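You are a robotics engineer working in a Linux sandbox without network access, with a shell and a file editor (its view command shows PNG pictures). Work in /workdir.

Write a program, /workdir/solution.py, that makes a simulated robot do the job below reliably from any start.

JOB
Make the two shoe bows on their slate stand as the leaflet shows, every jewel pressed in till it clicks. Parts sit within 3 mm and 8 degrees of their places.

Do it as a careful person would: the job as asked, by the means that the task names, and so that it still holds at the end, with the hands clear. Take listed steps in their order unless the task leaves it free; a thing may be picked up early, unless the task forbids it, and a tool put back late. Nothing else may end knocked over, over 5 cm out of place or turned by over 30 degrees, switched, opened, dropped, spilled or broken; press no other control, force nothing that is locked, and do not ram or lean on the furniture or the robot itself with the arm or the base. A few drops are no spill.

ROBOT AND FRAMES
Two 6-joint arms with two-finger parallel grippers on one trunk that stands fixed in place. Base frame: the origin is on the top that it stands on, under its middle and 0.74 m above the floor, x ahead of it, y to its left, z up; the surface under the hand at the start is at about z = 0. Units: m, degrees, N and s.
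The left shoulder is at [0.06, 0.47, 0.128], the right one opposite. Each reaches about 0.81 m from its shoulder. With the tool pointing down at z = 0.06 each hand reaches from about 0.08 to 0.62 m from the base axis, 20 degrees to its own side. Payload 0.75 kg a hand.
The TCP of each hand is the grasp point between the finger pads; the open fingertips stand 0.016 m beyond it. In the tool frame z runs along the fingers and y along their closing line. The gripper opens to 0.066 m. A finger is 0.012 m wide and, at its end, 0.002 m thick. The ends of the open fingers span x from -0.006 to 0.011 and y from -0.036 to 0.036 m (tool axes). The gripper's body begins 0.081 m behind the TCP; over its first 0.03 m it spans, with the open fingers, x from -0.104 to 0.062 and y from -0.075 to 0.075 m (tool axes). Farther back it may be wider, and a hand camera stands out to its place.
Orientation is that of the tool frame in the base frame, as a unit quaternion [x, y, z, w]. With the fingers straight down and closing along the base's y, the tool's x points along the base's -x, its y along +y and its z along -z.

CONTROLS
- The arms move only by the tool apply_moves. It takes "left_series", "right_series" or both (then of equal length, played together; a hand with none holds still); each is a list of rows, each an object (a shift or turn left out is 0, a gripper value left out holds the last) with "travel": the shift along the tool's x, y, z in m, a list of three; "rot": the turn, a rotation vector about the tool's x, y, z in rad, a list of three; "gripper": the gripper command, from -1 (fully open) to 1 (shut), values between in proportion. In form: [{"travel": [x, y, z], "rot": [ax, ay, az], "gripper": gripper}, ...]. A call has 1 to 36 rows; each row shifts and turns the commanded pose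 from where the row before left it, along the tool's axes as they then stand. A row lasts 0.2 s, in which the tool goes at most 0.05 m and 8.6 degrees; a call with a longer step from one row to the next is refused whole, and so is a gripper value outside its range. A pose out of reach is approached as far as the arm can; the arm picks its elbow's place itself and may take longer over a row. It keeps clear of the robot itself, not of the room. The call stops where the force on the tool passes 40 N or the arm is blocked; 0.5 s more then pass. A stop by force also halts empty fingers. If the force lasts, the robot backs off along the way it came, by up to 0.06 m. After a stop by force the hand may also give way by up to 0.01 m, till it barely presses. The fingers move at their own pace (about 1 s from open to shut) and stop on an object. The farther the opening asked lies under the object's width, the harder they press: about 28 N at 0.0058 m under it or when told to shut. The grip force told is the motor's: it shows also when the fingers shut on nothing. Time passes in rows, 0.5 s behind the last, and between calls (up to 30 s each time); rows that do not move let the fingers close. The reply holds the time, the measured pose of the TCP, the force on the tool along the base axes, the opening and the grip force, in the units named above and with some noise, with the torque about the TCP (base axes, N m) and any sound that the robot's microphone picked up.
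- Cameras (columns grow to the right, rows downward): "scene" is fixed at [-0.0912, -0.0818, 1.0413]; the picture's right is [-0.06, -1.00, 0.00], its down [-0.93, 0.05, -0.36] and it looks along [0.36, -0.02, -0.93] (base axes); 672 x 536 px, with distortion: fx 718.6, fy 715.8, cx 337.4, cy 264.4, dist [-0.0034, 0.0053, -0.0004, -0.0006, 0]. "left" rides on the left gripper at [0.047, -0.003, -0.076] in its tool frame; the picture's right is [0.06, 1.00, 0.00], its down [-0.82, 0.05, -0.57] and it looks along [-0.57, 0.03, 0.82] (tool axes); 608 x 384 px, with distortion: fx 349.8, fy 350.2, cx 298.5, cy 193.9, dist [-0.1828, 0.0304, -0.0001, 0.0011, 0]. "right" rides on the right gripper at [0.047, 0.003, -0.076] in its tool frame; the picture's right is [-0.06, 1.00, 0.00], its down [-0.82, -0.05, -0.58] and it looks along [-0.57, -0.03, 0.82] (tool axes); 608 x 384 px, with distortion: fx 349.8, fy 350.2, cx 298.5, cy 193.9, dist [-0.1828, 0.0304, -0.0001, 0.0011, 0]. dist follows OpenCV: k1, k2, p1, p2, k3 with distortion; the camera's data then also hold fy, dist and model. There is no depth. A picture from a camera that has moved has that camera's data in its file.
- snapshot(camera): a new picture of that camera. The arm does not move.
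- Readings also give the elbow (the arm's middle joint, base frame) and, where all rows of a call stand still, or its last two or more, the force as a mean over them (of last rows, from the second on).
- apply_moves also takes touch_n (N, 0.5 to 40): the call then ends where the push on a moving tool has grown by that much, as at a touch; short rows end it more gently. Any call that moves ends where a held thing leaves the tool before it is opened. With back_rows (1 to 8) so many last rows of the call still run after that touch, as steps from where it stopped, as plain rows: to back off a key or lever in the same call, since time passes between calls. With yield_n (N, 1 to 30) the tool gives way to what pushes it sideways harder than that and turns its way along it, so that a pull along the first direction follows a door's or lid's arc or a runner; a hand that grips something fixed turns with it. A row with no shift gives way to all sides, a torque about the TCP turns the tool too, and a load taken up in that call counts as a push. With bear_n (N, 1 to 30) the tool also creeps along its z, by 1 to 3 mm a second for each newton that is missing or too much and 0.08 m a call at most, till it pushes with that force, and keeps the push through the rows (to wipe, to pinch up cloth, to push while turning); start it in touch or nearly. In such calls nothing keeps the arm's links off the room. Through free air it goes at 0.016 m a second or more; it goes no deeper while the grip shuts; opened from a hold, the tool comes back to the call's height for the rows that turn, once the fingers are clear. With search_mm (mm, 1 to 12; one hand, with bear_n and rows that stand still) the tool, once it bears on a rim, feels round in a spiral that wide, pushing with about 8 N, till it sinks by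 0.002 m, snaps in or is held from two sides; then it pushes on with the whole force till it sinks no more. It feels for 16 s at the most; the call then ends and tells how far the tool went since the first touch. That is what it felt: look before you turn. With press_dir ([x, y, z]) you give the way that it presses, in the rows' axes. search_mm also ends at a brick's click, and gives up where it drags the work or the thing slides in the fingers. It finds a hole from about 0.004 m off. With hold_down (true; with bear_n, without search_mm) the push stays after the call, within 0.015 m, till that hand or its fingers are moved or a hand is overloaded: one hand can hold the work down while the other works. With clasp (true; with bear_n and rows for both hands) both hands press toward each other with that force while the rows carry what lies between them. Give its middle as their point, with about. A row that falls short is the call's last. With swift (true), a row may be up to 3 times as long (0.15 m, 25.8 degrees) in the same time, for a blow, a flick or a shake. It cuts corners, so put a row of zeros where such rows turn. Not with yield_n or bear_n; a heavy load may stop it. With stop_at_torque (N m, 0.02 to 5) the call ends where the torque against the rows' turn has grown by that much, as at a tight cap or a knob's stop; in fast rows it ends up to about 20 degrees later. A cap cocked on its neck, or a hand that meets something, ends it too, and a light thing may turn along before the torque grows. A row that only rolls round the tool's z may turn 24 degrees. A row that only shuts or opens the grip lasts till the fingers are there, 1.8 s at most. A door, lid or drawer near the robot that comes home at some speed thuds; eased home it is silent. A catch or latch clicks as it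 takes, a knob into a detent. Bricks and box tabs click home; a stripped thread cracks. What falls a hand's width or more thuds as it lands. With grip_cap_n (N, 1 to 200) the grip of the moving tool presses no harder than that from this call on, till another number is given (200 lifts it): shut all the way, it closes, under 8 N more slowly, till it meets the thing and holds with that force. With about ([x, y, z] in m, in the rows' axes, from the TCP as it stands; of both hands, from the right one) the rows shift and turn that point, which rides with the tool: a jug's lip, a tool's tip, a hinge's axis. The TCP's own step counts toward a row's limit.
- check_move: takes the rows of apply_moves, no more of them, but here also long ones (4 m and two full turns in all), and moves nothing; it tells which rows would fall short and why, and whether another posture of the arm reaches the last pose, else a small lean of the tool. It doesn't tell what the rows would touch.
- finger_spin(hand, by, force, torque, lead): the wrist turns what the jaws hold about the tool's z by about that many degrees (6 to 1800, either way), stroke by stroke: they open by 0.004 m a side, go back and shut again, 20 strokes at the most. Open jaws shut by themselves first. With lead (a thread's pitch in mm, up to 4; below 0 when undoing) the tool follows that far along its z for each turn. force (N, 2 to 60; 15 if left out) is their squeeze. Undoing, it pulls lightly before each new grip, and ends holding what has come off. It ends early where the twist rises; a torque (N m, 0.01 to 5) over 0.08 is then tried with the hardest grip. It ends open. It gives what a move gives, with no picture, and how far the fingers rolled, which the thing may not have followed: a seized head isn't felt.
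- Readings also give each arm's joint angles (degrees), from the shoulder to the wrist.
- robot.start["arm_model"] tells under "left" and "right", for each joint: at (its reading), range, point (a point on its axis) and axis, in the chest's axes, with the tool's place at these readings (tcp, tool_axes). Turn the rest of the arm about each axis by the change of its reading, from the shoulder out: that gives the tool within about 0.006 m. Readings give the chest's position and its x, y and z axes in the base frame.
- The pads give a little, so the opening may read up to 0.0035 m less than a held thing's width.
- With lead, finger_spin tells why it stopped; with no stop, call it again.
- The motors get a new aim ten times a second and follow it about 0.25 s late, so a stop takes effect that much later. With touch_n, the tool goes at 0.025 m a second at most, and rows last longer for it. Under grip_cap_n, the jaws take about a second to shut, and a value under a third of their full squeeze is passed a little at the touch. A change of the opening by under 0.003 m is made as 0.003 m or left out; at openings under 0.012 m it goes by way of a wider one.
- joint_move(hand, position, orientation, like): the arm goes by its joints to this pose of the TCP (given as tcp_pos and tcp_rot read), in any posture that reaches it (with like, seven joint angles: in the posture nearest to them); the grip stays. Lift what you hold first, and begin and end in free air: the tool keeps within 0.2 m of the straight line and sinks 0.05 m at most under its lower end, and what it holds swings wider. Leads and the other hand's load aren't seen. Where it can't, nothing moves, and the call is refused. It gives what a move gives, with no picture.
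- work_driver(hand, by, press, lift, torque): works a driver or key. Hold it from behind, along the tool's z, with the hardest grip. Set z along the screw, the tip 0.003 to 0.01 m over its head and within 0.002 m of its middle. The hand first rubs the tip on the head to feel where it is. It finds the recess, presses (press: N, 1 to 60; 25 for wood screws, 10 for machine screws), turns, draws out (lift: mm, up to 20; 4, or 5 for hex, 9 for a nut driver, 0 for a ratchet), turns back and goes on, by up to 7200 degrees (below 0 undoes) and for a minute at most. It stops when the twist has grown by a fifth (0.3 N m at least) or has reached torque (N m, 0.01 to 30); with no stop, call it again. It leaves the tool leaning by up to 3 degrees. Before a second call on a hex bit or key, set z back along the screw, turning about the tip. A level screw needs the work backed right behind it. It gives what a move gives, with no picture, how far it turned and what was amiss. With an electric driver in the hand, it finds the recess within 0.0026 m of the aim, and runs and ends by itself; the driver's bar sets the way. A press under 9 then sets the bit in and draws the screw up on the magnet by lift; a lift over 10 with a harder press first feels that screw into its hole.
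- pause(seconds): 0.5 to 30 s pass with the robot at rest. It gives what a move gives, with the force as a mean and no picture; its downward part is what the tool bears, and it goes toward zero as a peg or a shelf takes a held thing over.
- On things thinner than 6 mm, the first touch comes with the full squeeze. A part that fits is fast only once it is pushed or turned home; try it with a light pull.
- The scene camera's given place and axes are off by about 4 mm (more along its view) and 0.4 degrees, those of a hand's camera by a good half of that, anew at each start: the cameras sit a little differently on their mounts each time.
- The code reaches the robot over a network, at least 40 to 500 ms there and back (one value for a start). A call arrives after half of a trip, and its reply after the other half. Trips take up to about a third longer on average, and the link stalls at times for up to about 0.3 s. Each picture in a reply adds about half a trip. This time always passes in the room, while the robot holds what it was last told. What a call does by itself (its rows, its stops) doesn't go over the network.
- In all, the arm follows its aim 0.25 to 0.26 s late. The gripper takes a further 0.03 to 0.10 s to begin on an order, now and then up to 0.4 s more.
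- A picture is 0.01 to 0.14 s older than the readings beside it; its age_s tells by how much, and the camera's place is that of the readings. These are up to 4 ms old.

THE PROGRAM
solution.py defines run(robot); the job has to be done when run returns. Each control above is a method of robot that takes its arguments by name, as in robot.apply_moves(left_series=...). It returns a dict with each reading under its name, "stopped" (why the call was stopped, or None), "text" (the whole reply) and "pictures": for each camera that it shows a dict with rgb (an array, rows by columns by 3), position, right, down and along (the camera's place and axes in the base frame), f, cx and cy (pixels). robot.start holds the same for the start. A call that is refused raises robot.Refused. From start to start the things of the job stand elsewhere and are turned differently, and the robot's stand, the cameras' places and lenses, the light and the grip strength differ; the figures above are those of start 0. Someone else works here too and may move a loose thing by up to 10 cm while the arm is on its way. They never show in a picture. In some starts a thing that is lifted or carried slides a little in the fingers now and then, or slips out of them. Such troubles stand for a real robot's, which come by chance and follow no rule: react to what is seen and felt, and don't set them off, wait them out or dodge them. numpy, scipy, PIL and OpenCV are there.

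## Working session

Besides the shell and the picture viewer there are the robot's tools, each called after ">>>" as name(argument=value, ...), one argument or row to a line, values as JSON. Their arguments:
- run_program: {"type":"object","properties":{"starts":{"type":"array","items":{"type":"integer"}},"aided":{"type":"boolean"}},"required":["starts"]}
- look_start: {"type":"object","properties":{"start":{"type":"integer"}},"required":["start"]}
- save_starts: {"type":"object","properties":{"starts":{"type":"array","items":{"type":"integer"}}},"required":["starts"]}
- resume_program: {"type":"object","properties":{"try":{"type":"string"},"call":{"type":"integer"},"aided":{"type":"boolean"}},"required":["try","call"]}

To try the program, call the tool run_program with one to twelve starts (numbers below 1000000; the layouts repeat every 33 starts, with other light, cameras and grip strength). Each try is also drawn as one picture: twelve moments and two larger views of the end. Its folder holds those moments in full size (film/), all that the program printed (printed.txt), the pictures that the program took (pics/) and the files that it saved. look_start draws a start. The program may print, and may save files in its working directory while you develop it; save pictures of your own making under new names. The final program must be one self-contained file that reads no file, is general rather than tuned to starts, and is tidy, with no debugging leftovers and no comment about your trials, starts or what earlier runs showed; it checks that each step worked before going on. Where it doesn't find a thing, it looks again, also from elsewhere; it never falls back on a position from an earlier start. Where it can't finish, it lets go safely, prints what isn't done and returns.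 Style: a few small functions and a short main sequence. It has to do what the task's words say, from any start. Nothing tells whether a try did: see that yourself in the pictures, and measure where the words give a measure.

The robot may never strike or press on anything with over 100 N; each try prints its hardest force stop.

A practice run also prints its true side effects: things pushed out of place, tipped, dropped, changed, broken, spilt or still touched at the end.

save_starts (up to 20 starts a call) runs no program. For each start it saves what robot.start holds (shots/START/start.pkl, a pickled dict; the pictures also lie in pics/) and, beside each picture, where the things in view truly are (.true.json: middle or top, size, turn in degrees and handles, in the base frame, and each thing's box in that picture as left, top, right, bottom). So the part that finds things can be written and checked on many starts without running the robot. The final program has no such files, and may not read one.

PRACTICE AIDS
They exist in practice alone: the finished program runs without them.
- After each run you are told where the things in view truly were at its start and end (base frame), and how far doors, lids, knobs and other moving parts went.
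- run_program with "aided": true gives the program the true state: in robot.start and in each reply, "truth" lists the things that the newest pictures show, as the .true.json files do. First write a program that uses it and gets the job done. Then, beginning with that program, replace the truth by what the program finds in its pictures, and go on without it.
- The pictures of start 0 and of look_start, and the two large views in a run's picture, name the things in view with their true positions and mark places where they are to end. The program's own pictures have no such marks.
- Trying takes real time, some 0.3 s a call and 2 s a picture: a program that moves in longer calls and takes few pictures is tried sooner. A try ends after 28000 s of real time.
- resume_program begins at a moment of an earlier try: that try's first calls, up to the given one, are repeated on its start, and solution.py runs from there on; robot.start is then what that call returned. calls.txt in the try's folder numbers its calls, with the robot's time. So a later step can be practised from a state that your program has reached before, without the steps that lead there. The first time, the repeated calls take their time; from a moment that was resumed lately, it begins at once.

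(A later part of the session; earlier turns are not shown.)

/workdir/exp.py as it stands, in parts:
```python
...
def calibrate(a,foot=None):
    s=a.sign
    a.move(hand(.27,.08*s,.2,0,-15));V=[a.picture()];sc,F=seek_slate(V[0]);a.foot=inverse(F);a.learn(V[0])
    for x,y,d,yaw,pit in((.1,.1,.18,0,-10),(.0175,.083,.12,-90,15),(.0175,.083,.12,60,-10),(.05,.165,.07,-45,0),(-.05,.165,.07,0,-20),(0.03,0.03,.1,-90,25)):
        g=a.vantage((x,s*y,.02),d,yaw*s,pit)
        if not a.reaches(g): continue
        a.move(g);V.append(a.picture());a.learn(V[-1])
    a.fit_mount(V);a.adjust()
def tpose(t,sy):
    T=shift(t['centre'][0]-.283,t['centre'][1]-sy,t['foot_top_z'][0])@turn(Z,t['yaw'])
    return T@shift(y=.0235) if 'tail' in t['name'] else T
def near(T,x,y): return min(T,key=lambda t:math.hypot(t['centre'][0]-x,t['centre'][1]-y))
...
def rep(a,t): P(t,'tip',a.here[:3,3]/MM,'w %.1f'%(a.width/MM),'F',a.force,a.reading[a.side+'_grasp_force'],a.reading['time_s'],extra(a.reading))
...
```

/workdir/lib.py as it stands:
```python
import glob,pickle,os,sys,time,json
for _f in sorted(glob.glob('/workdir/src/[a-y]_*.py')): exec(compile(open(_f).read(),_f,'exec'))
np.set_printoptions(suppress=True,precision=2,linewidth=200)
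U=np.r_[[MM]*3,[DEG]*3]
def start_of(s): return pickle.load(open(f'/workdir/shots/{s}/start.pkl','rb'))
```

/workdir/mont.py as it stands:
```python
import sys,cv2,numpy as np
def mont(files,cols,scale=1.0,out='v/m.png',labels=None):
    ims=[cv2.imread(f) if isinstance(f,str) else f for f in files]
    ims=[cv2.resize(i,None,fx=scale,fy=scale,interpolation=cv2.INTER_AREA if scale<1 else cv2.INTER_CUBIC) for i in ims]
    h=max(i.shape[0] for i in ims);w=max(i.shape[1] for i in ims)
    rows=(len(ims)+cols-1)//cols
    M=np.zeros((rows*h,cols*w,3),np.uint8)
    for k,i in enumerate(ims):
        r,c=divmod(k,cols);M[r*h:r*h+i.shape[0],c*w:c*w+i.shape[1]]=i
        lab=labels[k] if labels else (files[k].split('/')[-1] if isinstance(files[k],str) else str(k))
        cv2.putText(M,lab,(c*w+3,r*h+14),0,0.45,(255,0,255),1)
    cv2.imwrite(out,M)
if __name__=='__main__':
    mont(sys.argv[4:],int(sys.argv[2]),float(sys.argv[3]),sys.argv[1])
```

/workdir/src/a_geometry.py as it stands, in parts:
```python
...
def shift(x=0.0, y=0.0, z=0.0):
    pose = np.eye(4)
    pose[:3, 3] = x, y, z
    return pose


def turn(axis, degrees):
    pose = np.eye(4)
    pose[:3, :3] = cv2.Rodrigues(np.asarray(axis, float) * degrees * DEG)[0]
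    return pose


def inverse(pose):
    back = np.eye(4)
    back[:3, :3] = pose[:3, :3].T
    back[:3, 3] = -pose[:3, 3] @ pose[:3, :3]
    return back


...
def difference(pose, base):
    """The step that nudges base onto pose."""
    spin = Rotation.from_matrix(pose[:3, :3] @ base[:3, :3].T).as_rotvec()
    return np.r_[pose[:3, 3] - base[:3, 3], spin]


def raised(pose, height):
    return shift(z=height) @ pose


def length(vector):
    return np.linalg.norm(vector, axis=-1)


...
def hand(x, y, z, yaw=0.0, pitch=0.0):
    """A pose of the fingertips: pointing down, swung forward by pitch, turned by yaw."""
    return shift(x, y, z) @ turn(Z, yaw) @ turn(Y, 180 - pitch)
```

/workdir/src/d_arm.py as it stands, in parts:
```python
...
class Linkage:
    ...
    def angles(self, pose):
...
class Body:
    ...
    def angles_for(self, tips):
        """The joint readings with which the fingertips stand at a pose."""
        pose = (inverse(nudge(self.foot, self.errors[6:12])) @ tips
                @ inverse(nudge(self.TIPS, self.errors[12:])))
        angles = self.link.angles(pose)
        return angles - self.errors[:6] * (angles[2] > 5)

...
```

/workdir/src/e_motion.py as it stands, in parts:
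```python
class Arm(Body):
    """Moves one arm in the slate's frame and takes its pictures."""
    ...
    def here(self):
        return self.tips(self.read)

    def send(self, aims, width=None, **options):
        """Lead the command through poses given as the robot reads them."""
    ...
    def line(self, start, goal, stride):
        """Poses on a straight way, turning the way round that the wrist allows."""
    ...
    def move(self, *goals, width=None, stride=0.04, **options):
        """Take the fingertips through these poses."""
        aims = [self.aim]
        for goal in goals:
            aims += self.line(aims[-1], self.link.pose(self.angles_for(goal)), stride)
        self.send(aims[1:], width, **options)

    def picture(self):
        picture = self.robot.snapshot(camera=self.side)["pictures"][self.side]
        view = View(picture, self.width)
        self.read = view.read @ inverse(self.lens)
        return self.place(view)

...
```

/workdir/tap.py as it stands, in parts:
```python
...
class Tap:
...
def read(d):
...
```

View /workdir/v/m1.png

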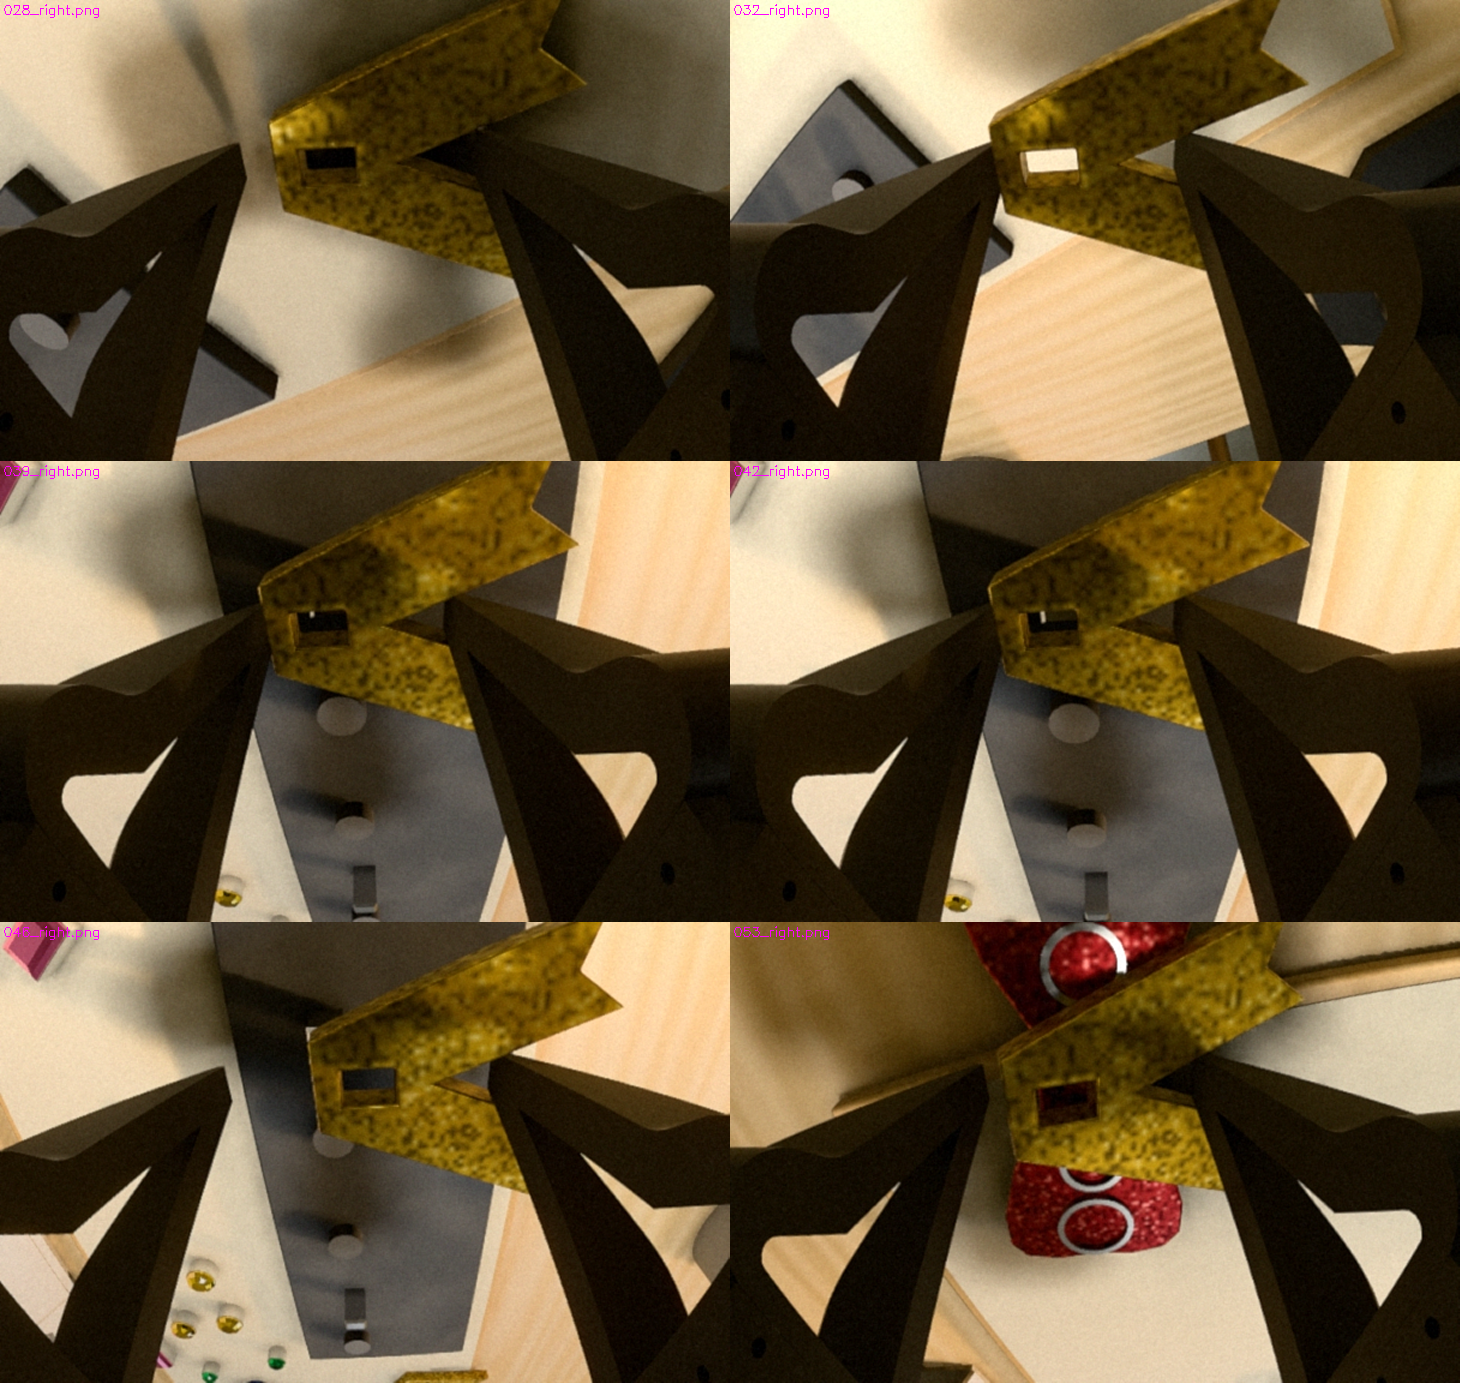

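```bash
cd /workdir; python3 - <<'E'
s=open('src/e_motion.py').read()
s=s.replace('''    def picture(self):''','''    def swoop(self, goal, *before, width=None):
        """Come down on a pose with every joint turning one known way, so friction repeats."""
        aims = [self.aim]
        for pose in before:
            aims += self.line(aims[-1], self.link.pose(self.angles_for(pose)), 0.04)
        slack = self.angles_for(raised(goal, 32 * MM)) + (1.2, 0, 0, 1.5, 0, 1.5)
        aims += self.line(aims[-1], self.link.pose(slack), 0.04)
        aims += [aims[-1]] + [self.link.pose(self.angles_for(raised(goal, height * MM)))
                              for height in (24, 15, 7, 2, 0)]
        self.send(aims[1:], width)
        self.aim = self.read

    def settle(self, goal, within):
        """Repeat the swoop till the fingertips stand this near to a pose."""
        for _ in range(5):
            miss = difference(goal, self.here)
            if length(miss[:2]) < within and abs(miss[2]) < 2 * MM and length(miss[3:]) < DEG:
                break
            self.swoop(goal, raised(self.here, 20 * MM))

    def picture(self):''')
open('src/e_motion.py','w').write(s)
E
cat >> exp.py <<'E'
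def settle(a,g,tol=.5*MM,*before,width=None):
    a.swoop(raised(g,.008),*before,width=width)
    for k in range(4):
        a.swoop(g,raised(a.here,.02))
        e=difference(g,a.here);P('   settle',e/U)
        if length(e[:2])<tol and abs(e[2])<2*MM: break
def sink(a,dz,stride=.005):
    n=math.ceil(dz/stride);a.send([raised(a.aim,-dz*(k+1)/n) for k in range(n)])
E
cat > solution.py <<'E'
import sys; sys.path.insert(0,'/workdir')
from exp import *
def run(robot):
    robot=Tap(robot);T=robot.start['truth'];sy=-.08
    L,a=Arm(robot,'left'),Arm(robot,'right')
    L.move(hand(.25,.38,.22));calibrate(a)
    jobs=[((.275,-.339),hand(.0197,-.0327,.003,112.7,0),.034,(0,21.1)),((.4,-.453),hand(0,0,.003,180,0),.046,(0,30.1)),((.416,-.211),hand(0,0,.003,180,0),.046,(0,42.1)),
          ((.37,-.11),None,.034,(26.5,42.1)),((.396,-.011),None,.038,(51,42.1)),((.461,-.204),None,.034,(-26.5,42.1))]
    for (x,y),grasp,w,(dy,z) in jobs:
        t=near(T,x,y);p=tpose(t,sy);goal=shift(POST_X*MM,(dy-POST_Y)*MM,z*MM)@turn(Z,-90)
        if grasp is None: p[:3,:3]=turn(Z,-90)[:3,:3];grasp=hand(0,0,.003,180,0)
        g=p@grasp;P(t['name'],a.angles_for(g),a.angles_for(goal@grasp))
        settle(a,raised(g,.018),1.5*MM,raised(g,.07),width=w);sink(a,a.here[2,3]-g[2,3]);rep(a,'down');a.picture()
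        a.send([a.aim],width=0);rep(a,'shut');held=inverse(p)@a.here;held=held@shift(y=(inverse(held)@grasp)[1,3]);P(difference(held,grasp)/U)
        if a.width<.01 or a.width>.031: return
        a.move(raised(g,.09));rep(a,'lift');a.picture()
        h=goal@held;clear=max(46-z,0)*MM+.004
        settle(a,raised(h,clear),.5*MM,raised(h,clear+.05));a.picture();P(near(robot.last,.3,-.163+dy*MM))
        sink(a,a.here[2,3]-h[2,3]);rep(a,'sunk');P('   err',difference(a.here,h)/U);a.picture();P(near(robot.last,.3,-.163+dy*MM))
        if z>40:
            for k in range(9):
                sink(a,.002);rep(a,'press %d'%k)
                if 'click' in a.reading['text'] or a.force[2]>32: break
            a.picture();a.move(h)
        a.send([a.aim],width=w-.004);rep(a,'open');a.move(raised(h,.07));a.send([a.aim],width=.066);a.picture()
        P([(t['name'],t['centre'],t['yaw'],t['tilt']) for t in robot.last if abs(t['centre'][0]-.29)<.03])
        if any(t['centre'][2]>.07 for t in robot.last): return
E
```

```text
(no output)
```

>>> run_program(
  starts=[0],
  aided=true,
)

```text
start 0: the program ran to its end; ended at 214 s after 163 calls; force stops 0; side effects: none; picture: runs/011_start0/film.png
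truly, at the start (base frame, m): ribbon tail middle [0.241, 0.161, 0.015], turned -121.0 degrees; glitter bow middle [0.4, -0.453, 0.016], turned -102.0 degrees; ribbon tail middle [0.275, -0.339, 0.015], turned -32.0 degrees; glitter bow middle [0.43, 0.199, 0.016], turned 38.0 degrees; knot jewel middle [0.468, 0.086, 0.018], turned -174.0 degrees; knot jewel middle [0.416, -0.211, 0.018], turned -54.0 degrees; round jewel middle [0.367, 0.089, 0.018], turned 134.0 degrees; round jewel middle [0.429, 0.114, 0.018], turned 77.0 degrees; round jewel middle [0.37, -0.11, 0.018], turned 67.0 degrees; round jewel middle [0.461, -0.204, 0.018], turned -104.0 degrees; round jewel middle [0.427, 0.044, 0.018], turned 133.0 degrees; round jewel middle [0.396, -0.011, 0.018], turned -54.0 degrees; round jewel middle [0.467, 0.036, 0.018], turned 44.0 degrees; round jewel middle [0.39, 0.036, 0.018], turned 90.0 degrees; slate bow stand middle [0.283, -0.08, 0.028], turned -90.0 degrees; bow project board middle [0.345, -0.08, 0.005], turned -90.0 degrees
truly, at the end (base frame, m): ribbon tail middle [0.241, 0.161, 0.015], turned -121.0 degrees; glitter bow middle [0.301, -0.163, 0.037], turned -91.0 degrees; ribbon tail middle [0.279, -0.163, 0.027], turned -90.0 degrees; glitter bow middle [0.43, 0.199, 0.016], turned 38.0 degrees; knot jewel middle [0.468, 0.086, 0.018], turned -174.0 degrees; knot jewel middle [0.302, -0.163, 0.048], turned -89.0 degrees; round jewel middle [0.367, 0.089, 0.018], turned 134.0 degrees; round jewel middle [0.429, 0.114, 0.018], turned 77.0 degrees; round jewel middle [0.301, -0.137, 0.049], turned 67.0 degrees; round jewel middle [0.301, -0.189, 0.048], turned -107.0 degrees; round jewel middle [0.427, 0.044, 0.018], turned 134.0 degrees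; round jewel middle [0.302, -0.113, 0.049], turned -59.0 degrees; round jewel middle [0.467, 0.036, 0.018], turned 44.0 degrees; round jewel middle [0.39, 0.036, 0.018], turned 90.0 degrees; slate bow stand middle [0.284, -0.08, 0.028], turned -90.0 degrees; bow project board middle [0.345, -0.08, 0.005], turned -90.0 degrees
```

```bash
cd /workdir; cat runs/011_start0/log.txt | cut -c1-400 | sed "s/'size.*'yaw'/yaw/"
```

```text
ribbon tail [ 26.9    7.64 124.89  -1.89  49.52 -50.33] [ 53.5   22.31 102.71  -2.35  57.33  34.51]
   settle [-0.16  0.32  0.31 -0.2   0.44  0.09]
down tip [   4.2  -277.6    13.31] w 33.9 F [0.3 1.  1.2] 0.1 31.0 []
shut tip [   3.91 -278.22   12.4 ] w 22.1 F [0.9 0.3 6.3] 28.2 32.4 []
[ 0.37 -0.88 -0.6   0.15 -0.24 -0.25]
lift tip [   0.05 -280.55   94.31] w 22.1 F [-0.7 -0.8 -1.5] 27.5 33.8 []
   settle [ 0.36 -0.48  0.38  0.1  -0.07 -0.03]
   settle [ 0.06 -0.09 -0.92  0.09 -0.08  0.32]
{'name': 'ribbon tail', 'centre': [0.278, -0.164, 0.055], yaw: -90.0, 'tilt': 0, 'foot_top_z': [0.05, 0.06]}
sunk tip [ -15.86 -102.33   24.19] w 22.1 F [-1.1 -0.7  6.8] 27.1 44.6 []
   err [ 0.23  0.73  0.68  0.12 -0.17 -0.23]
{'name': 'ribbon tail', 'centre': [0.278, -0.164, 0.027], yaw: -90.0, 'tilt': 0, 'foot_top_z': [0.022, 0.031]}
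open tip [ -16.04 -103.34   21.72] w 30.1 F [-0.5 -0.3  2. ] 0.3 46.1 []
[('ribbon tail', [0.278, -0.164, 0.027], -90.0, 0), ('slate bow stand', [0.283, -0.08, 0.028], -90.0, 0)]
glitter bow [  4.1   21.38 106.39  -1.65  54.23 -70.59] [ 51.84  27.04  93.54  -2.    61.58 -34.66]
   settle [-0.12 -0.21  0.14 -0.21  0.02 -0.02]
down tip [ 117.52 -373.16   12.24] w 46.1 F [0.8 1.8 1.5] 0.0 56.4 []
shut tip [ 117.18 -373.05   11.12] w 26.2 F [ 1.  -0.2  5.9] 28.1 58.0 []
[ 0.01 -0.   -1.88 -0.09  0.22 -0.06]
lift tip [ 111.75 -374.76   91.08] w 26.2 F [ 0.9  0.6 -1.9] 28.2 59.3 []
   settle [-0.79 -0.2  -0.47 -0.06 -0.12 -0.22]
   settle [ 0.33 -0.08  0.05  0.11  0.17  0.27]
{'name': 'glitter bow', 'centre': [0.301, -0.164, 0.056], yaw: -90.0, 'tilt': 0, 'foot_top_z': [0.05, 0.062]}
sunk tip [ 17.6  -82.48  32.28] w 26.2 F [-1.5 -0.3  9.4] 28.0 69.7 []
   err [ 0.1   0.53  1.06 -0.14 -0.2  -0.27]
{'name': 'glitter bow', 'centre': [0.302, -0.163, 0.037], yaw: -90.0, 'tilt': 0, 'foot_top_z': [0.031, 0.043]}
open tip [ 18.31 -82.53  30.8 ] w 42.2 F [-1.6 -0.4  4. ] 0.2 71.2 []
[('glitter bow', [0.302, -0.163, 0.037], -90.0, 0), ('ribbon tail', [0.278, -0.164, 0.027], -90.0, 0), ('slate bow stand', [0.283, -0.08, 0.028], -90.0, 0)]
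knot jewel [ 36.42  37.01  81.65  -1.71  63.53 -86.23] [ 51.85  25.95  92.58  -2.    63.63 -34.67]
   settle [-0.42 -1.09 -0.54 -0.22 -0.16 -0.17]
down tip [ 133.85 -129.78   12.07] w 46.1 F [1.3 0.6 1.8] 0.1 80.9 []
shut tip [ 133.74 -130.75   11.34] w 27.5 F [0.1 1.1 8.1] 28.0 82.5 []
[ 0.24 -0.   -1.66 -0.01 -0.01  0.09]
lift tip [ 129.6  -133.93   85.08] w 27.5 F [-0.4 -0.7 -2.7] 28.4 83.8 []
   settle [-1.1   0.1  -0.24 -0.21  0.03  0.42]
   settle [-0.52 -0.22 -0.55 -0.29 -0.03 -0.31]
   settle [0.7  0.22 0.32 0.36 0.06 0.17]
   settle [-0.3   0.03  0.48 -0.05  0.03 -0.23]
{'name': 'glitter bow', 'centre': [0.302, -0.163, 0.037], yaw: -90.0, 'tilt': 0, 'foot_top_z': [0.031, 0.043]}
sunk tip [ 17.64 -83.02  43.53] w 27.5 F [-0.9  0.7  2.2] 27.7 97.9 []
   err [0.14 0.21 0.1  0.12 0.03 0.27]
{'name': 'knot jewel', 'centre': [0.301, -0.163, 0.05], yaw: -89.0, 'tilt': 0, 'foot_top_z': [0.042, 0.058]}
press 0 tip [ 17.44 -83.02  42.93] w 27.5 F [-0.8 -0.4  8. ] 28.2 99.1 []
press 1 tip [ 17.57 -82.9   42.84] w 27.5 F [-2.3 -1.6 12.3] 27.7 100.0 []
press 2 tip [ 17.57 -82.7   42.64] w 27.5 F [-4.8 -4.  17.2] 28.2 100.9 []
press 3 tip [ 17.27 -83.19  41.63] w 27.5 F [-6.3 -5.8 18.9] 28.3 101.8 ['heard: snap']
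press 4 tip [ 17.28 -83.09  41.63] w 27.5 F [-5.6 -6.3 22.1] 28.0 102.7 []
press 5 tip [ 17.33 -83.05  41.55] w 27.5 F [-5.6 -7.3 25.3] 28.4 103.6 []
press 6 tip [ 17.59 -82.99  41.28] w 27.5 F [-7.3 -7.8 26.7] 27.8 104.5 []
press 7 tip [ 17.62 -82.27  40.59] w 27.5 F [-8.1 -8.5 26.2] 28.3 105.5 []
press 8 tip [ 17.86 -82.05  39.9 ] w 27.8 F [ -8.4 -10.   26.8] 28.0 106.4 []
open tip [ 15.22 -85.08  39.67] w 41.6 F [-1.9 -1.7 -0.7] 0.0 108.8 []
[('glitter bow', [0.301, -0.164, 0.037], -90.0, 0), ('ribbon tail', [0.278, -0.164, 0.027], -90.0, 0), ('knot jewel', [0.301, -0.163, 0.048], -89.0, 0), ('slate bow stand', [0.283, -0.08, 0.028], -90.0, 0)]
round jewel [ 49.36  43.21  71.    -1.97  67.92 -37.2 ] [ 54.12  29.45  87.21  -2.01  65.49 -32.41]
   settle [-0.62 -1.38 -1.31 -0.14  0.16 -0.08]
   settle [ 0.41  0.8   0.8  -0.14  0.    0.1 ]
down tip [ 87.58 -29.77  13.03] w 33.6 F [0.6 0.1 2.4] 0.1 120.3 []
shut tip [ 86.76 -31.07  10.91] w 12.5 F [1.4 1.7 5.3] 28.3 121.9 []
[ 1.08  0.   -2.09  0.02 -0.04 -0.01]
lift tip [ 85.37 -32.61  85.42] w 12.5 F [ 0.1  0.8 -1.8] 28.4 123.2 []
   settle [ 0.27 -0.53  0.6   0.06 -0.16  0.27]
   settle [ 0.05  0.59 -0.04 -0.25  0.18  0.28]
   settle [-0.25 -0.87  0.22  0.22 -0.15 -0.39]
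   settle [-0.09 -0.16 -0.52 -0.1   0.01  0.27]
{'name': 'round jewel', 'centre': [0.302, -0.137, 0.058], yaw: 67.0, 'tilt': 0, 'foot_top_z': [0.05, 0.066]}
sunk tip [ 17.94 -57.49  43.7 ] w 12.5 F [ 0.  -0.1  1.9] 28.5 136.7 []
   err [ 0.44  0.09  0.69  0.09 -0.02 -0.3 ]
{'name': 'round jewel', 'centre': [0.302, -0.137, 0.05], yaw: 67.0, 'tilt': 0, 'foot_top_z': [0.042, 0.058]}
press 0 tip [ 18.05 -57.28  42.5 ] w 12.5 F [-0.4 -0.5  8.3] 28.0 137.9 []
press 1 tip [ 18.08 -57.26  42.4 ] w 12.5 F [-1.9 -1.  13.8] 28.2 138.8 []
press 2 tip [ 18.21 -57.24  42.41] w 12.5 F [-2.9 -3.5 17.1] 28.2 139.8 []
press 3 tip [ 18.24 -57.22  42.42] w 12.5 F [-3.5 -3.7 19. ] 28.3 140.7 []
press 4 tip [ 18.24 -57.2   42.43] w 12.5 F [-4.6 -6.5 23.4] 28.0 141.6 []
press 5 tip [ 18.42 -57.14  42.46] w 12.5 F [-5.1 -6.  25.4] 27.7 142.5 []
press 6 tip [ 18.42 -57.04  42.46] w 12.5 F [-6.2 -8.2 29.4] 28.0 143.4 []
press 7 tip [ 18.57 -56.9   42.48] w 12.8 F [-7.5 -9.5 33.7] 27.9 144.3 []
open tip [ 18.9  -60.66  40.74] w 29.4 F [-0.7 -1.8  0.2] 0.1 146.7 []
[('glitter bow', [0.301, -0.163, 0.037], -84.0, 0), ('ribbon tail', [0.278, -0.163, 0.027], -90.0, 0), ('knot jewel', [0.301, -0.163, 0.048], -89.0, 0), ('round jewel', [0.299, -0.137, 0.049], 76.0, 0), ('slate bow stand', [0.283, -0.08, 0.028], -90.0, 0)]
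round jewel [ 53.9   65.67  29.37  -1.97  87.11 -32.75] [ 56.02  32.86  81.83  -2.01  67.48 -30.52]
   settle [ 1.02  0.89  4.77  0.42 -0.18  0.03]
   settle [ 0.04 -0.01  2.05  0.27 -0.01 -0.31]
   settle [ 0.21 -0.38  1.52  0.01 -0.24  0.02]
down tip [113.93  70.41  19.94] w 37.8 F [2.2 1.3 0.6] 0.0 161.0 []
shut tip [114.6   68.83  18.09] w 17.6 F [2.3 4.5 6.2] 27.8 162.6 []
[ 0.17 -0.04  5.08  0.41  0.12 -0.09]
lift tip [126.23  62.92  96.56] w 17.6 F [ 3.3  4.7 -0.5] 28.1 164.0 []
   settle [-0.02  0.02  1.02 -0.09  0.15 -0.44]
{'name': 'round jewel', 'centre': [0.301, -0.112, 0.057], yaw: -55.0, 'tilt': 1, 'foot_top_z': [0.048, 0.065]}
sunk tip [ 17.82 -32.27  51.23] w 17.6 F [0.4 1.4 6. ] 28.5 171.1 []
   err [ 0.36 -0.1   1.05  0.08 -0.16  0.42]
{'name': 'round jewel', 'centre': [0.302, -0.112, 0.051], yaw: -55.0, 'tilt': 1, 'foot_top_z': [0.043, 0.059]}
press 0 tip [ 18.05 -32.15  51.14] w 17.6 F [-0.7  0.8 10.2] 28.6 172.3 []
press 1 tip [ 18.27 -31.73  50.94] w 17.6 F [-0.8 -0.8 13.3] 27.8 173.3 []
press 2 tip [ 18.51 -30.67  51.08] w 17.6 F [-0.9 -1.7 13.2] 27.9 174.2 []
press 3 tip [ 18.78 -30.52  50.59] w 17.6 F [-2.1 -1.7 17.2] 27.9 175.1 []
press 4 tip [ 19.42 -30.31  50.1 ] w 17.6 F [-1.9 -2.2 17. ] 28.2 176.0 []
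press 5 tip [ 19.77 -29.65  49.43] w 17.6 F [-2.5 -2.6 18.2] 28.2 176.9 []
press 6 tip [ 19.93 -29.4   48.14] w 17.6 F [-1.7 -2.6 18. ] 27.9 177.8 []
press 7 tip [ 20.15 -29.18  47.75] w 17.6 F [-1.5 -3.8 20.3] 27.6 178.7 []
press 8 tip [ 20.3  -28.85  45.55] w 17.6 F [-2.2 -3.1 20.1] 27.8 179.6 []
open tip [ 15.5  -35.11  46.42] w 33.6 F [-1.6 -2.4  0.3] 0.1 181.9 []
[('glitter bow', [0.301, -0.163, 0.037], -86.0, 0), ('ribbon tail', [0.278, -0.163, 0.027], -90.0, 0), ('knot jewel', [0.301, -0.163, 0.048], -89.0, 0), ('round jewel', [0.3, -0.137, 0.049], 74.0, 0), ('round jewel', [0.298, -0.114, 0.05], -56.0, 16), ('slate bow stand', [0.283, -0.08, 0.028], -90.0, 0)]
round jewel [ 33.98  44.46  68.66  -1.85  68.95 -52.63] [ 49.34  22.6   97.52  -1.98  62.02 -37.18]
   settle [-0.8   0.56  0.41  0.05  0.11 -0.26]
down tip [ 179.17 -124.44   13.63] w 33.6 F [0.2 0.3 1.6] 0.1 191.6 []
shut tip [ 178.78 -124.73   11.63] w 12.5 F [1.9 1.6 4.4] 27.7 193.2 []
[ 0.73  0.01 -1.38  0.12 -0.08  0.18]
lift tip [ 174.48 -127.73   85.41] w 12.5 F [ 0.8  1.2 -2.6] 28.1 194.5 []
   settle [-0.31 -0.18  0.33 -0.16 -0.05  0.15]
{'name': 'round jewel', 'centre': [0.302, -0.19, 0.057], yaw: -104.0, 'tilt': 0, 'foot_top_z': [0.049, 0.065]}
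sunk tip [  18.07 -110.06   44.25] w 12.5 F [0.3 0.5 1.9] 28.1 201.5 []
   err [ 0.56  0.17  0.52  0.07 -0.03 -0.18]
{'name': 'round jewel', 'centre': [0.302, -0.19, 0.05], yaw: -104.0, 'tilt': 0, 'foot_top_z': [0.042, 0.058]}
press 0 tip [  18.64 -109.73   43.36] w 12.5 F [-0.8  0.1  7.2] 27.7 202.7 []
press 1 tip [  18.84 -109.51   43.27] w 12.5 F [-2.3 -1.4  9.8] 28.0 203.6 []
press 2 tip [  18.96 -109.09   43.28] w 12.5 F [-3.4 -2.  14.4] 28.3 204.5 []
press 3 tip [  18.89 -109.07   42.69] w 12.5 F [-3.6 -2.3 17.2] 27.6 205.4 ['heard: snap']
press 4 tip [  19.03 -108.95   42.7 ] w 12.5 F [-5.3 -4.6 25.5] 27.9 206.3 []
press 5 tip [  19.14 -108.85   42.7 ] w 12.5 F [-5.2 -4.9 27.3] 27.9 207.2 []
press 6 tip [  19.27 -108.74   42.71] w 12.5 F [-7.  -6.7 33.4] 28.0 208.1 []
open tip [  17.82 -111.24   41.49] w 29.4 F [-1.3  0.1  0.6] 0.2 210.8 []
[('glitter bow', [0.301, -0.163, 0.037], -91.0, 0), ('ribbon tail', [0.279, -0.163, 0.027], -90.0, 0), ('knot jewel', [0.302, -0.163, 0.048], -89.0, 0), ('round jewel', [0.301, -0.137, 0.049], 67.0, 0), ('round jewel', [0.301, -0.189, 0.048], -107.0, 0), ('round jewel', [0.302, -0.113, 0.049], -59.0, 0), ('slate bow stand', [0.284, -0.08, 0.028], -90.0, 0)]
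```

```bash
cd /workdir; ls runs/011_start0/pics/*.png | sed -n 11,60p | xargs -n1 basename | tr '\n' ' '; python3 - <<'E'
import glob,cv2
from mont import mont
fs=sorted(glob.glob('/workdir/runs/011_start0/pics/*.png'))[10:]
sel=[fs[i] for i in(12,13,15,18,19,21,24,25,26,27,30,33)]
mont([cv2.imread(f)[20:250,150:460] for f in sel],3,1.7,'v/m1.png',[f[-13:] for f in sel])
E
```

```text
023_right.png 027_right.png 032_right.png 035_right.png 039_right.png 044_right.png 048_right.png 053_right.png 056_right.png 060_right.png 065_right.png 069_right.png 077_right.png 079_right.png 090_right.png 096_right.png 103_right.png 106_right.png 114_right.png 116_right.png 126_right.png 131_right.png 139_right.png 142_right.png 146_right.png 148_right.png 159_right.png 164_right.png 169_right.png 172_right.png 175_right.png 178_right.png 186_right.png 192_right.png 
```

View /workdir/v/m1.png

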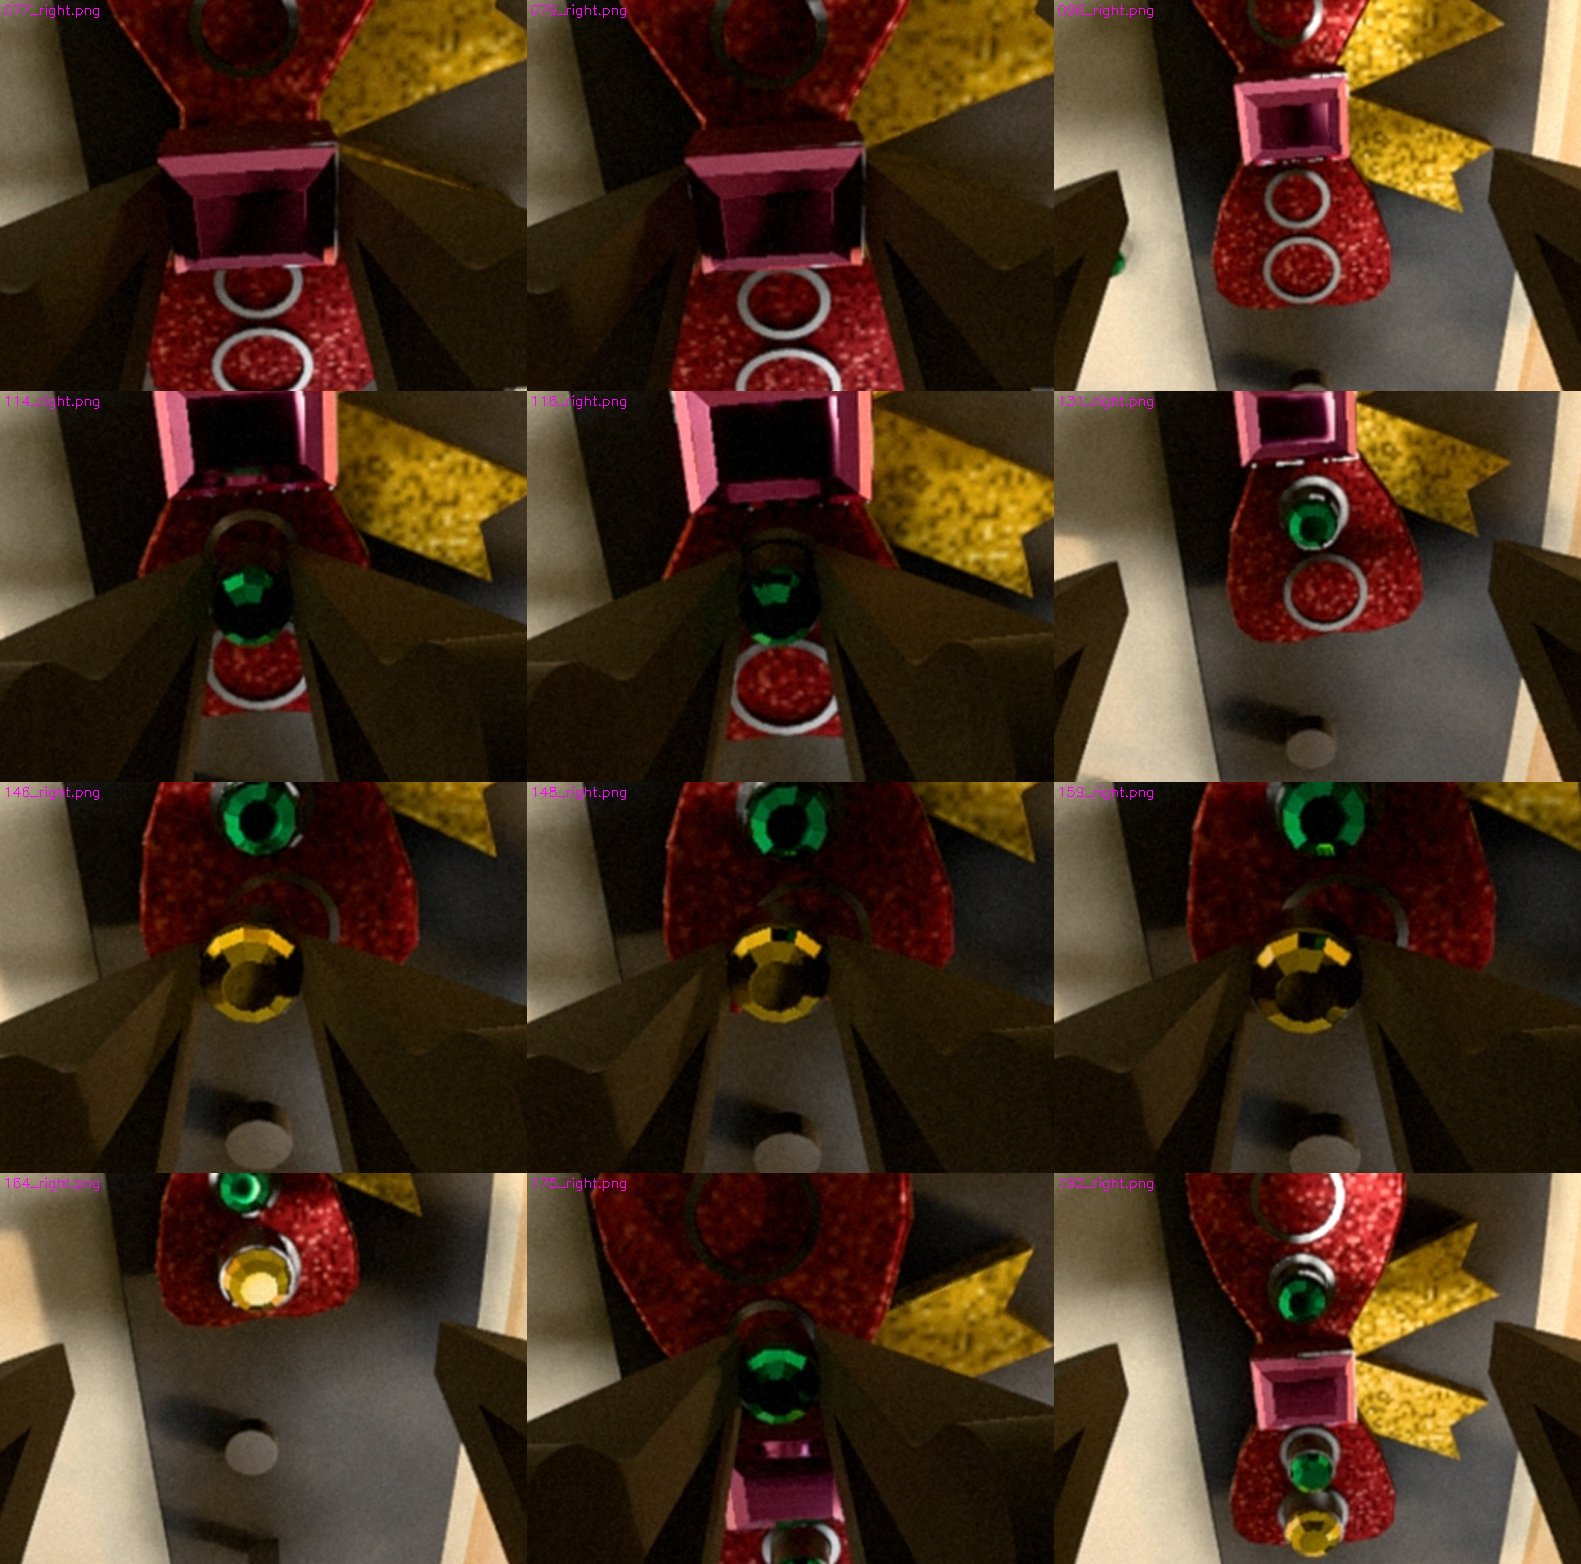

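```bash
cd /workdir; cat > solution.py <<'E'
import sys; sys.path.insert(0,'/workdir')
from exp import *
def run(robot):
    robot=Tap(robot);T=robot.start['truth']
    L,a=Arm(robot,'left'),Arm(robot,'right')
    L.move(hand(.25,.38,.22));calibrate(a);R=[]
    for x,y in((-.12,-.1),(-.14,.08)):
        g=hand(x,y,0,90,0)
        settle(a,raised(g,.01),1.5*MM,raised(g,.1),width=0);sink(a,.017);rep(a,'down')
        q=a.link.angles(a.aim)
        for j in(2,1,4,0,3):
            for d in(.3,.6,0,-.3,-.6,0):
                t=q.copy();t[j]+=d*(1.5 if j>2 else 1);p=a.link.pose(t);a.send([p,p,p,p])
                R.append((x,j,t,a.link.angles(a.read),a.reading.get('right_mean force'),a.force,a.reading['right_wrist_torque'],a.read))
        a.move(raised(g,.1))
    pickle.dump(R,open('stiff.pkl','wb'))
E
```

```text
(no output)
```

>>> run_program(
  starts=[5,9],
  aided=true,
)

```text
start 5: the program ran to its end; ended at 127 s after 83 calls; force stops 1, the hardest at 50 N; side effects: none; picture: runs/012_start5/film.png
truly, at the start (base frame, m): ribbon tail middle [0.196, 0.139, 0.013], turned -28.0 degrees; glitter bow middle [0.434, -0.463, 0.016], turned -123.0 degrees; ribbon tail middle [0.234, -0.472, 0.015], turned 24.0 degrees; glitter bow middle [0.457, 0.146, 0.016], turned -128.0 degrees; knot jewel middle [0.438, -0.21, 0.018], turned 155.0 degrees; knot jewel middle [0.443, -0.277, 0.018], turned 54.0 degrees; round jewel middle [0.364, -0.059, 0.018], turned -40.0 degrees; round jewel middle [0.48, -0.047, 0.018], turned -148.0 degrees; round jewel middle [0.352, -0.382, 0.018], turned 64.0 degrees; round jewel middle [0.42, -0.037, 0.018], turned -105.0 degrees; round jewel middle [0.461, -0.325, 0.018], turned 66.0 degrees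; round jewel middle [0.395, -0.226, 0.018], turned -117.0 degrees; round jewel middle [0.401, 0.02, 0.018], turned -142.0 degrees; round jewel middle [0.39, -0.267, 0.018], turned 90.0 degrees; slate bow stand middle [0.283, -0.18, 0.028], turned -90.0 degrees; bow project board middle [0.345, -0.18, 0.005], turned -90.0 degrees
truly, at the end (base frame, m): ribbon tail middle [0.196, 0.139, 0.013], turned -28.0 degrees; glitter bow middle [0.434, -0.463, 0.016], turned -123.0 degrees; ribbon tail middle [0.234, -0.472, 0.015], turned 24.0 degrees; glitter bow middle [0.457, 0.146, 0.016], turned -128.0 degrees; knot jewel middle [0.438, -0.21, 0.018], turned 155.0 degrees; knot jewel middle [0.443, -0.277, 0.018], turned 54.0 degrees; round jewel middle [0.364, -0.059, 0.018], turned -40.0 degrees; round jewel middle [0.48, -0.047, 0.018], turned -148.0 degrees; round jewel middle [0.352, -0.382, 0.018], turned 64.0 degrees; round jewel middle [0.42, -0.037, 0.018], turned -105.0 degrees; round jewel middle [0.461, -0.325, 0.018], turned 66.0 degrees; round jewel middle [0.401, 0.02, 0.018], turned -142.0 degrees; slate bow stand middle [0.283, -0.18, 0.028], turned -90.0 degrees; napkin middle [0.34, 0.411, 0.016], its own corners [[0.476, 0.409, 0.001], [0.377, 0.37, 0.002], [0.25, 0.472, 0.001], [0.356, 0.533, 0.001]], 31% lying open; bow project board middle [0.345, -0.18, 0.005], turned -90.0 degrees

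start 9: the program ran to its end; ended at 128 s after 86 calls; force stops 0; side effects: none; picture: runs/012_start9/film.png
truly, at the start (base frame, m): ribbon tail middle [0.238, 0.369, 0.015], turned -2.0 degrees; glitter bow middle [0.411, -0.283, 0.016], turned -54.0 degrees; ribbon tail middle [0.208, -0.319, 0.015], turned -97.0 degrees; glitter bow middle [0.462, 0.377, 0.016], turned 49.0 degrees; knot jewel middle [0.407, 0.118, 0.018], turned 13.0 degrees; knot jewel middle [0.444, -0.133, 0.018], turned -36.0 degrees; round jewel middle [0.364, 0.188, 0.018], turned -59.0 degrees; round jewel middle [0.375, -0.139, 0.018], turned 85.0 degrees; round jewel middle [0.447, -0.083, 0.018], turned 128.0 degrees; round jewel middle [0.438, 0.21, 0.018], turned 115.0 degrees; round jewel middle [0.392, 0.019, 0.018], turned -98.0 degrees; round jewel middle [0.456, 0.081, 0.018], turned -54.0 degrees; round jewel middle [0.381, -0.086, 0.018], turned 123.0 degrees; slate bow stand middle [0.283, 0.02, 0.028], turned -90.0 degrees; bow project board middle [0.345, 0.02, 0.005], turned -90.0 degrees; napkin middle [0.341, 0.611, 0.016], its own corners [[0.477, 0.609, 0.001], [0.377, 0.569, 0.002], [0.251, 0.672, 0.001], [0.357, 0.733, 0.001]], 31% lying open
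truly, at the end (base frame, m): ribbon tail middle [0.238, 0.369, 0.015], turned -2.0 degrees; glitter bow middle [0.411, -0.283, 0.016], turned -54.0 degrees; ribbon tail middle [0.208, -0.319, 0.015], turned -97.0 degrees; glitter bow middle [0.462, 0.377, 0.016], turned 49.0 degrees; knot jewel middle [0.407, 0.118, 0.018], turned 13.0 degrees; knot jewel middle [0.444, -0.133, 0.018], turned -36.0 degrees; round jewel middle [0.364, 0.188, 0.018], turned -59.0 degrees; round jewel middle [0.43, -0.184, 0.018], turned 148.0 degrees; round jewel middle [0.375, -0.139, 0.018], turned 85.0 degrees; round jewel middle [0.447, -0.083, 0.018], turned 128.0 degrees; round jewel middle [0.438, 0.21, 0.018], turned 115.0 degrees; round jewel middle [0.392, 0.019, 0.018], turned -98.0 degrees; round jewel middle [0.456, 0.081, 0.018], turned -54.0 degrees; round jewel middle [0.381, -0.086, 0.018], turned 123.0 degrees; slate bow stand middle [0.283, 0.02, 0.028], turned -90.0 degrees; bow project board middle [0.345, 0.02, 0.005], turned -90.0 degrees
```

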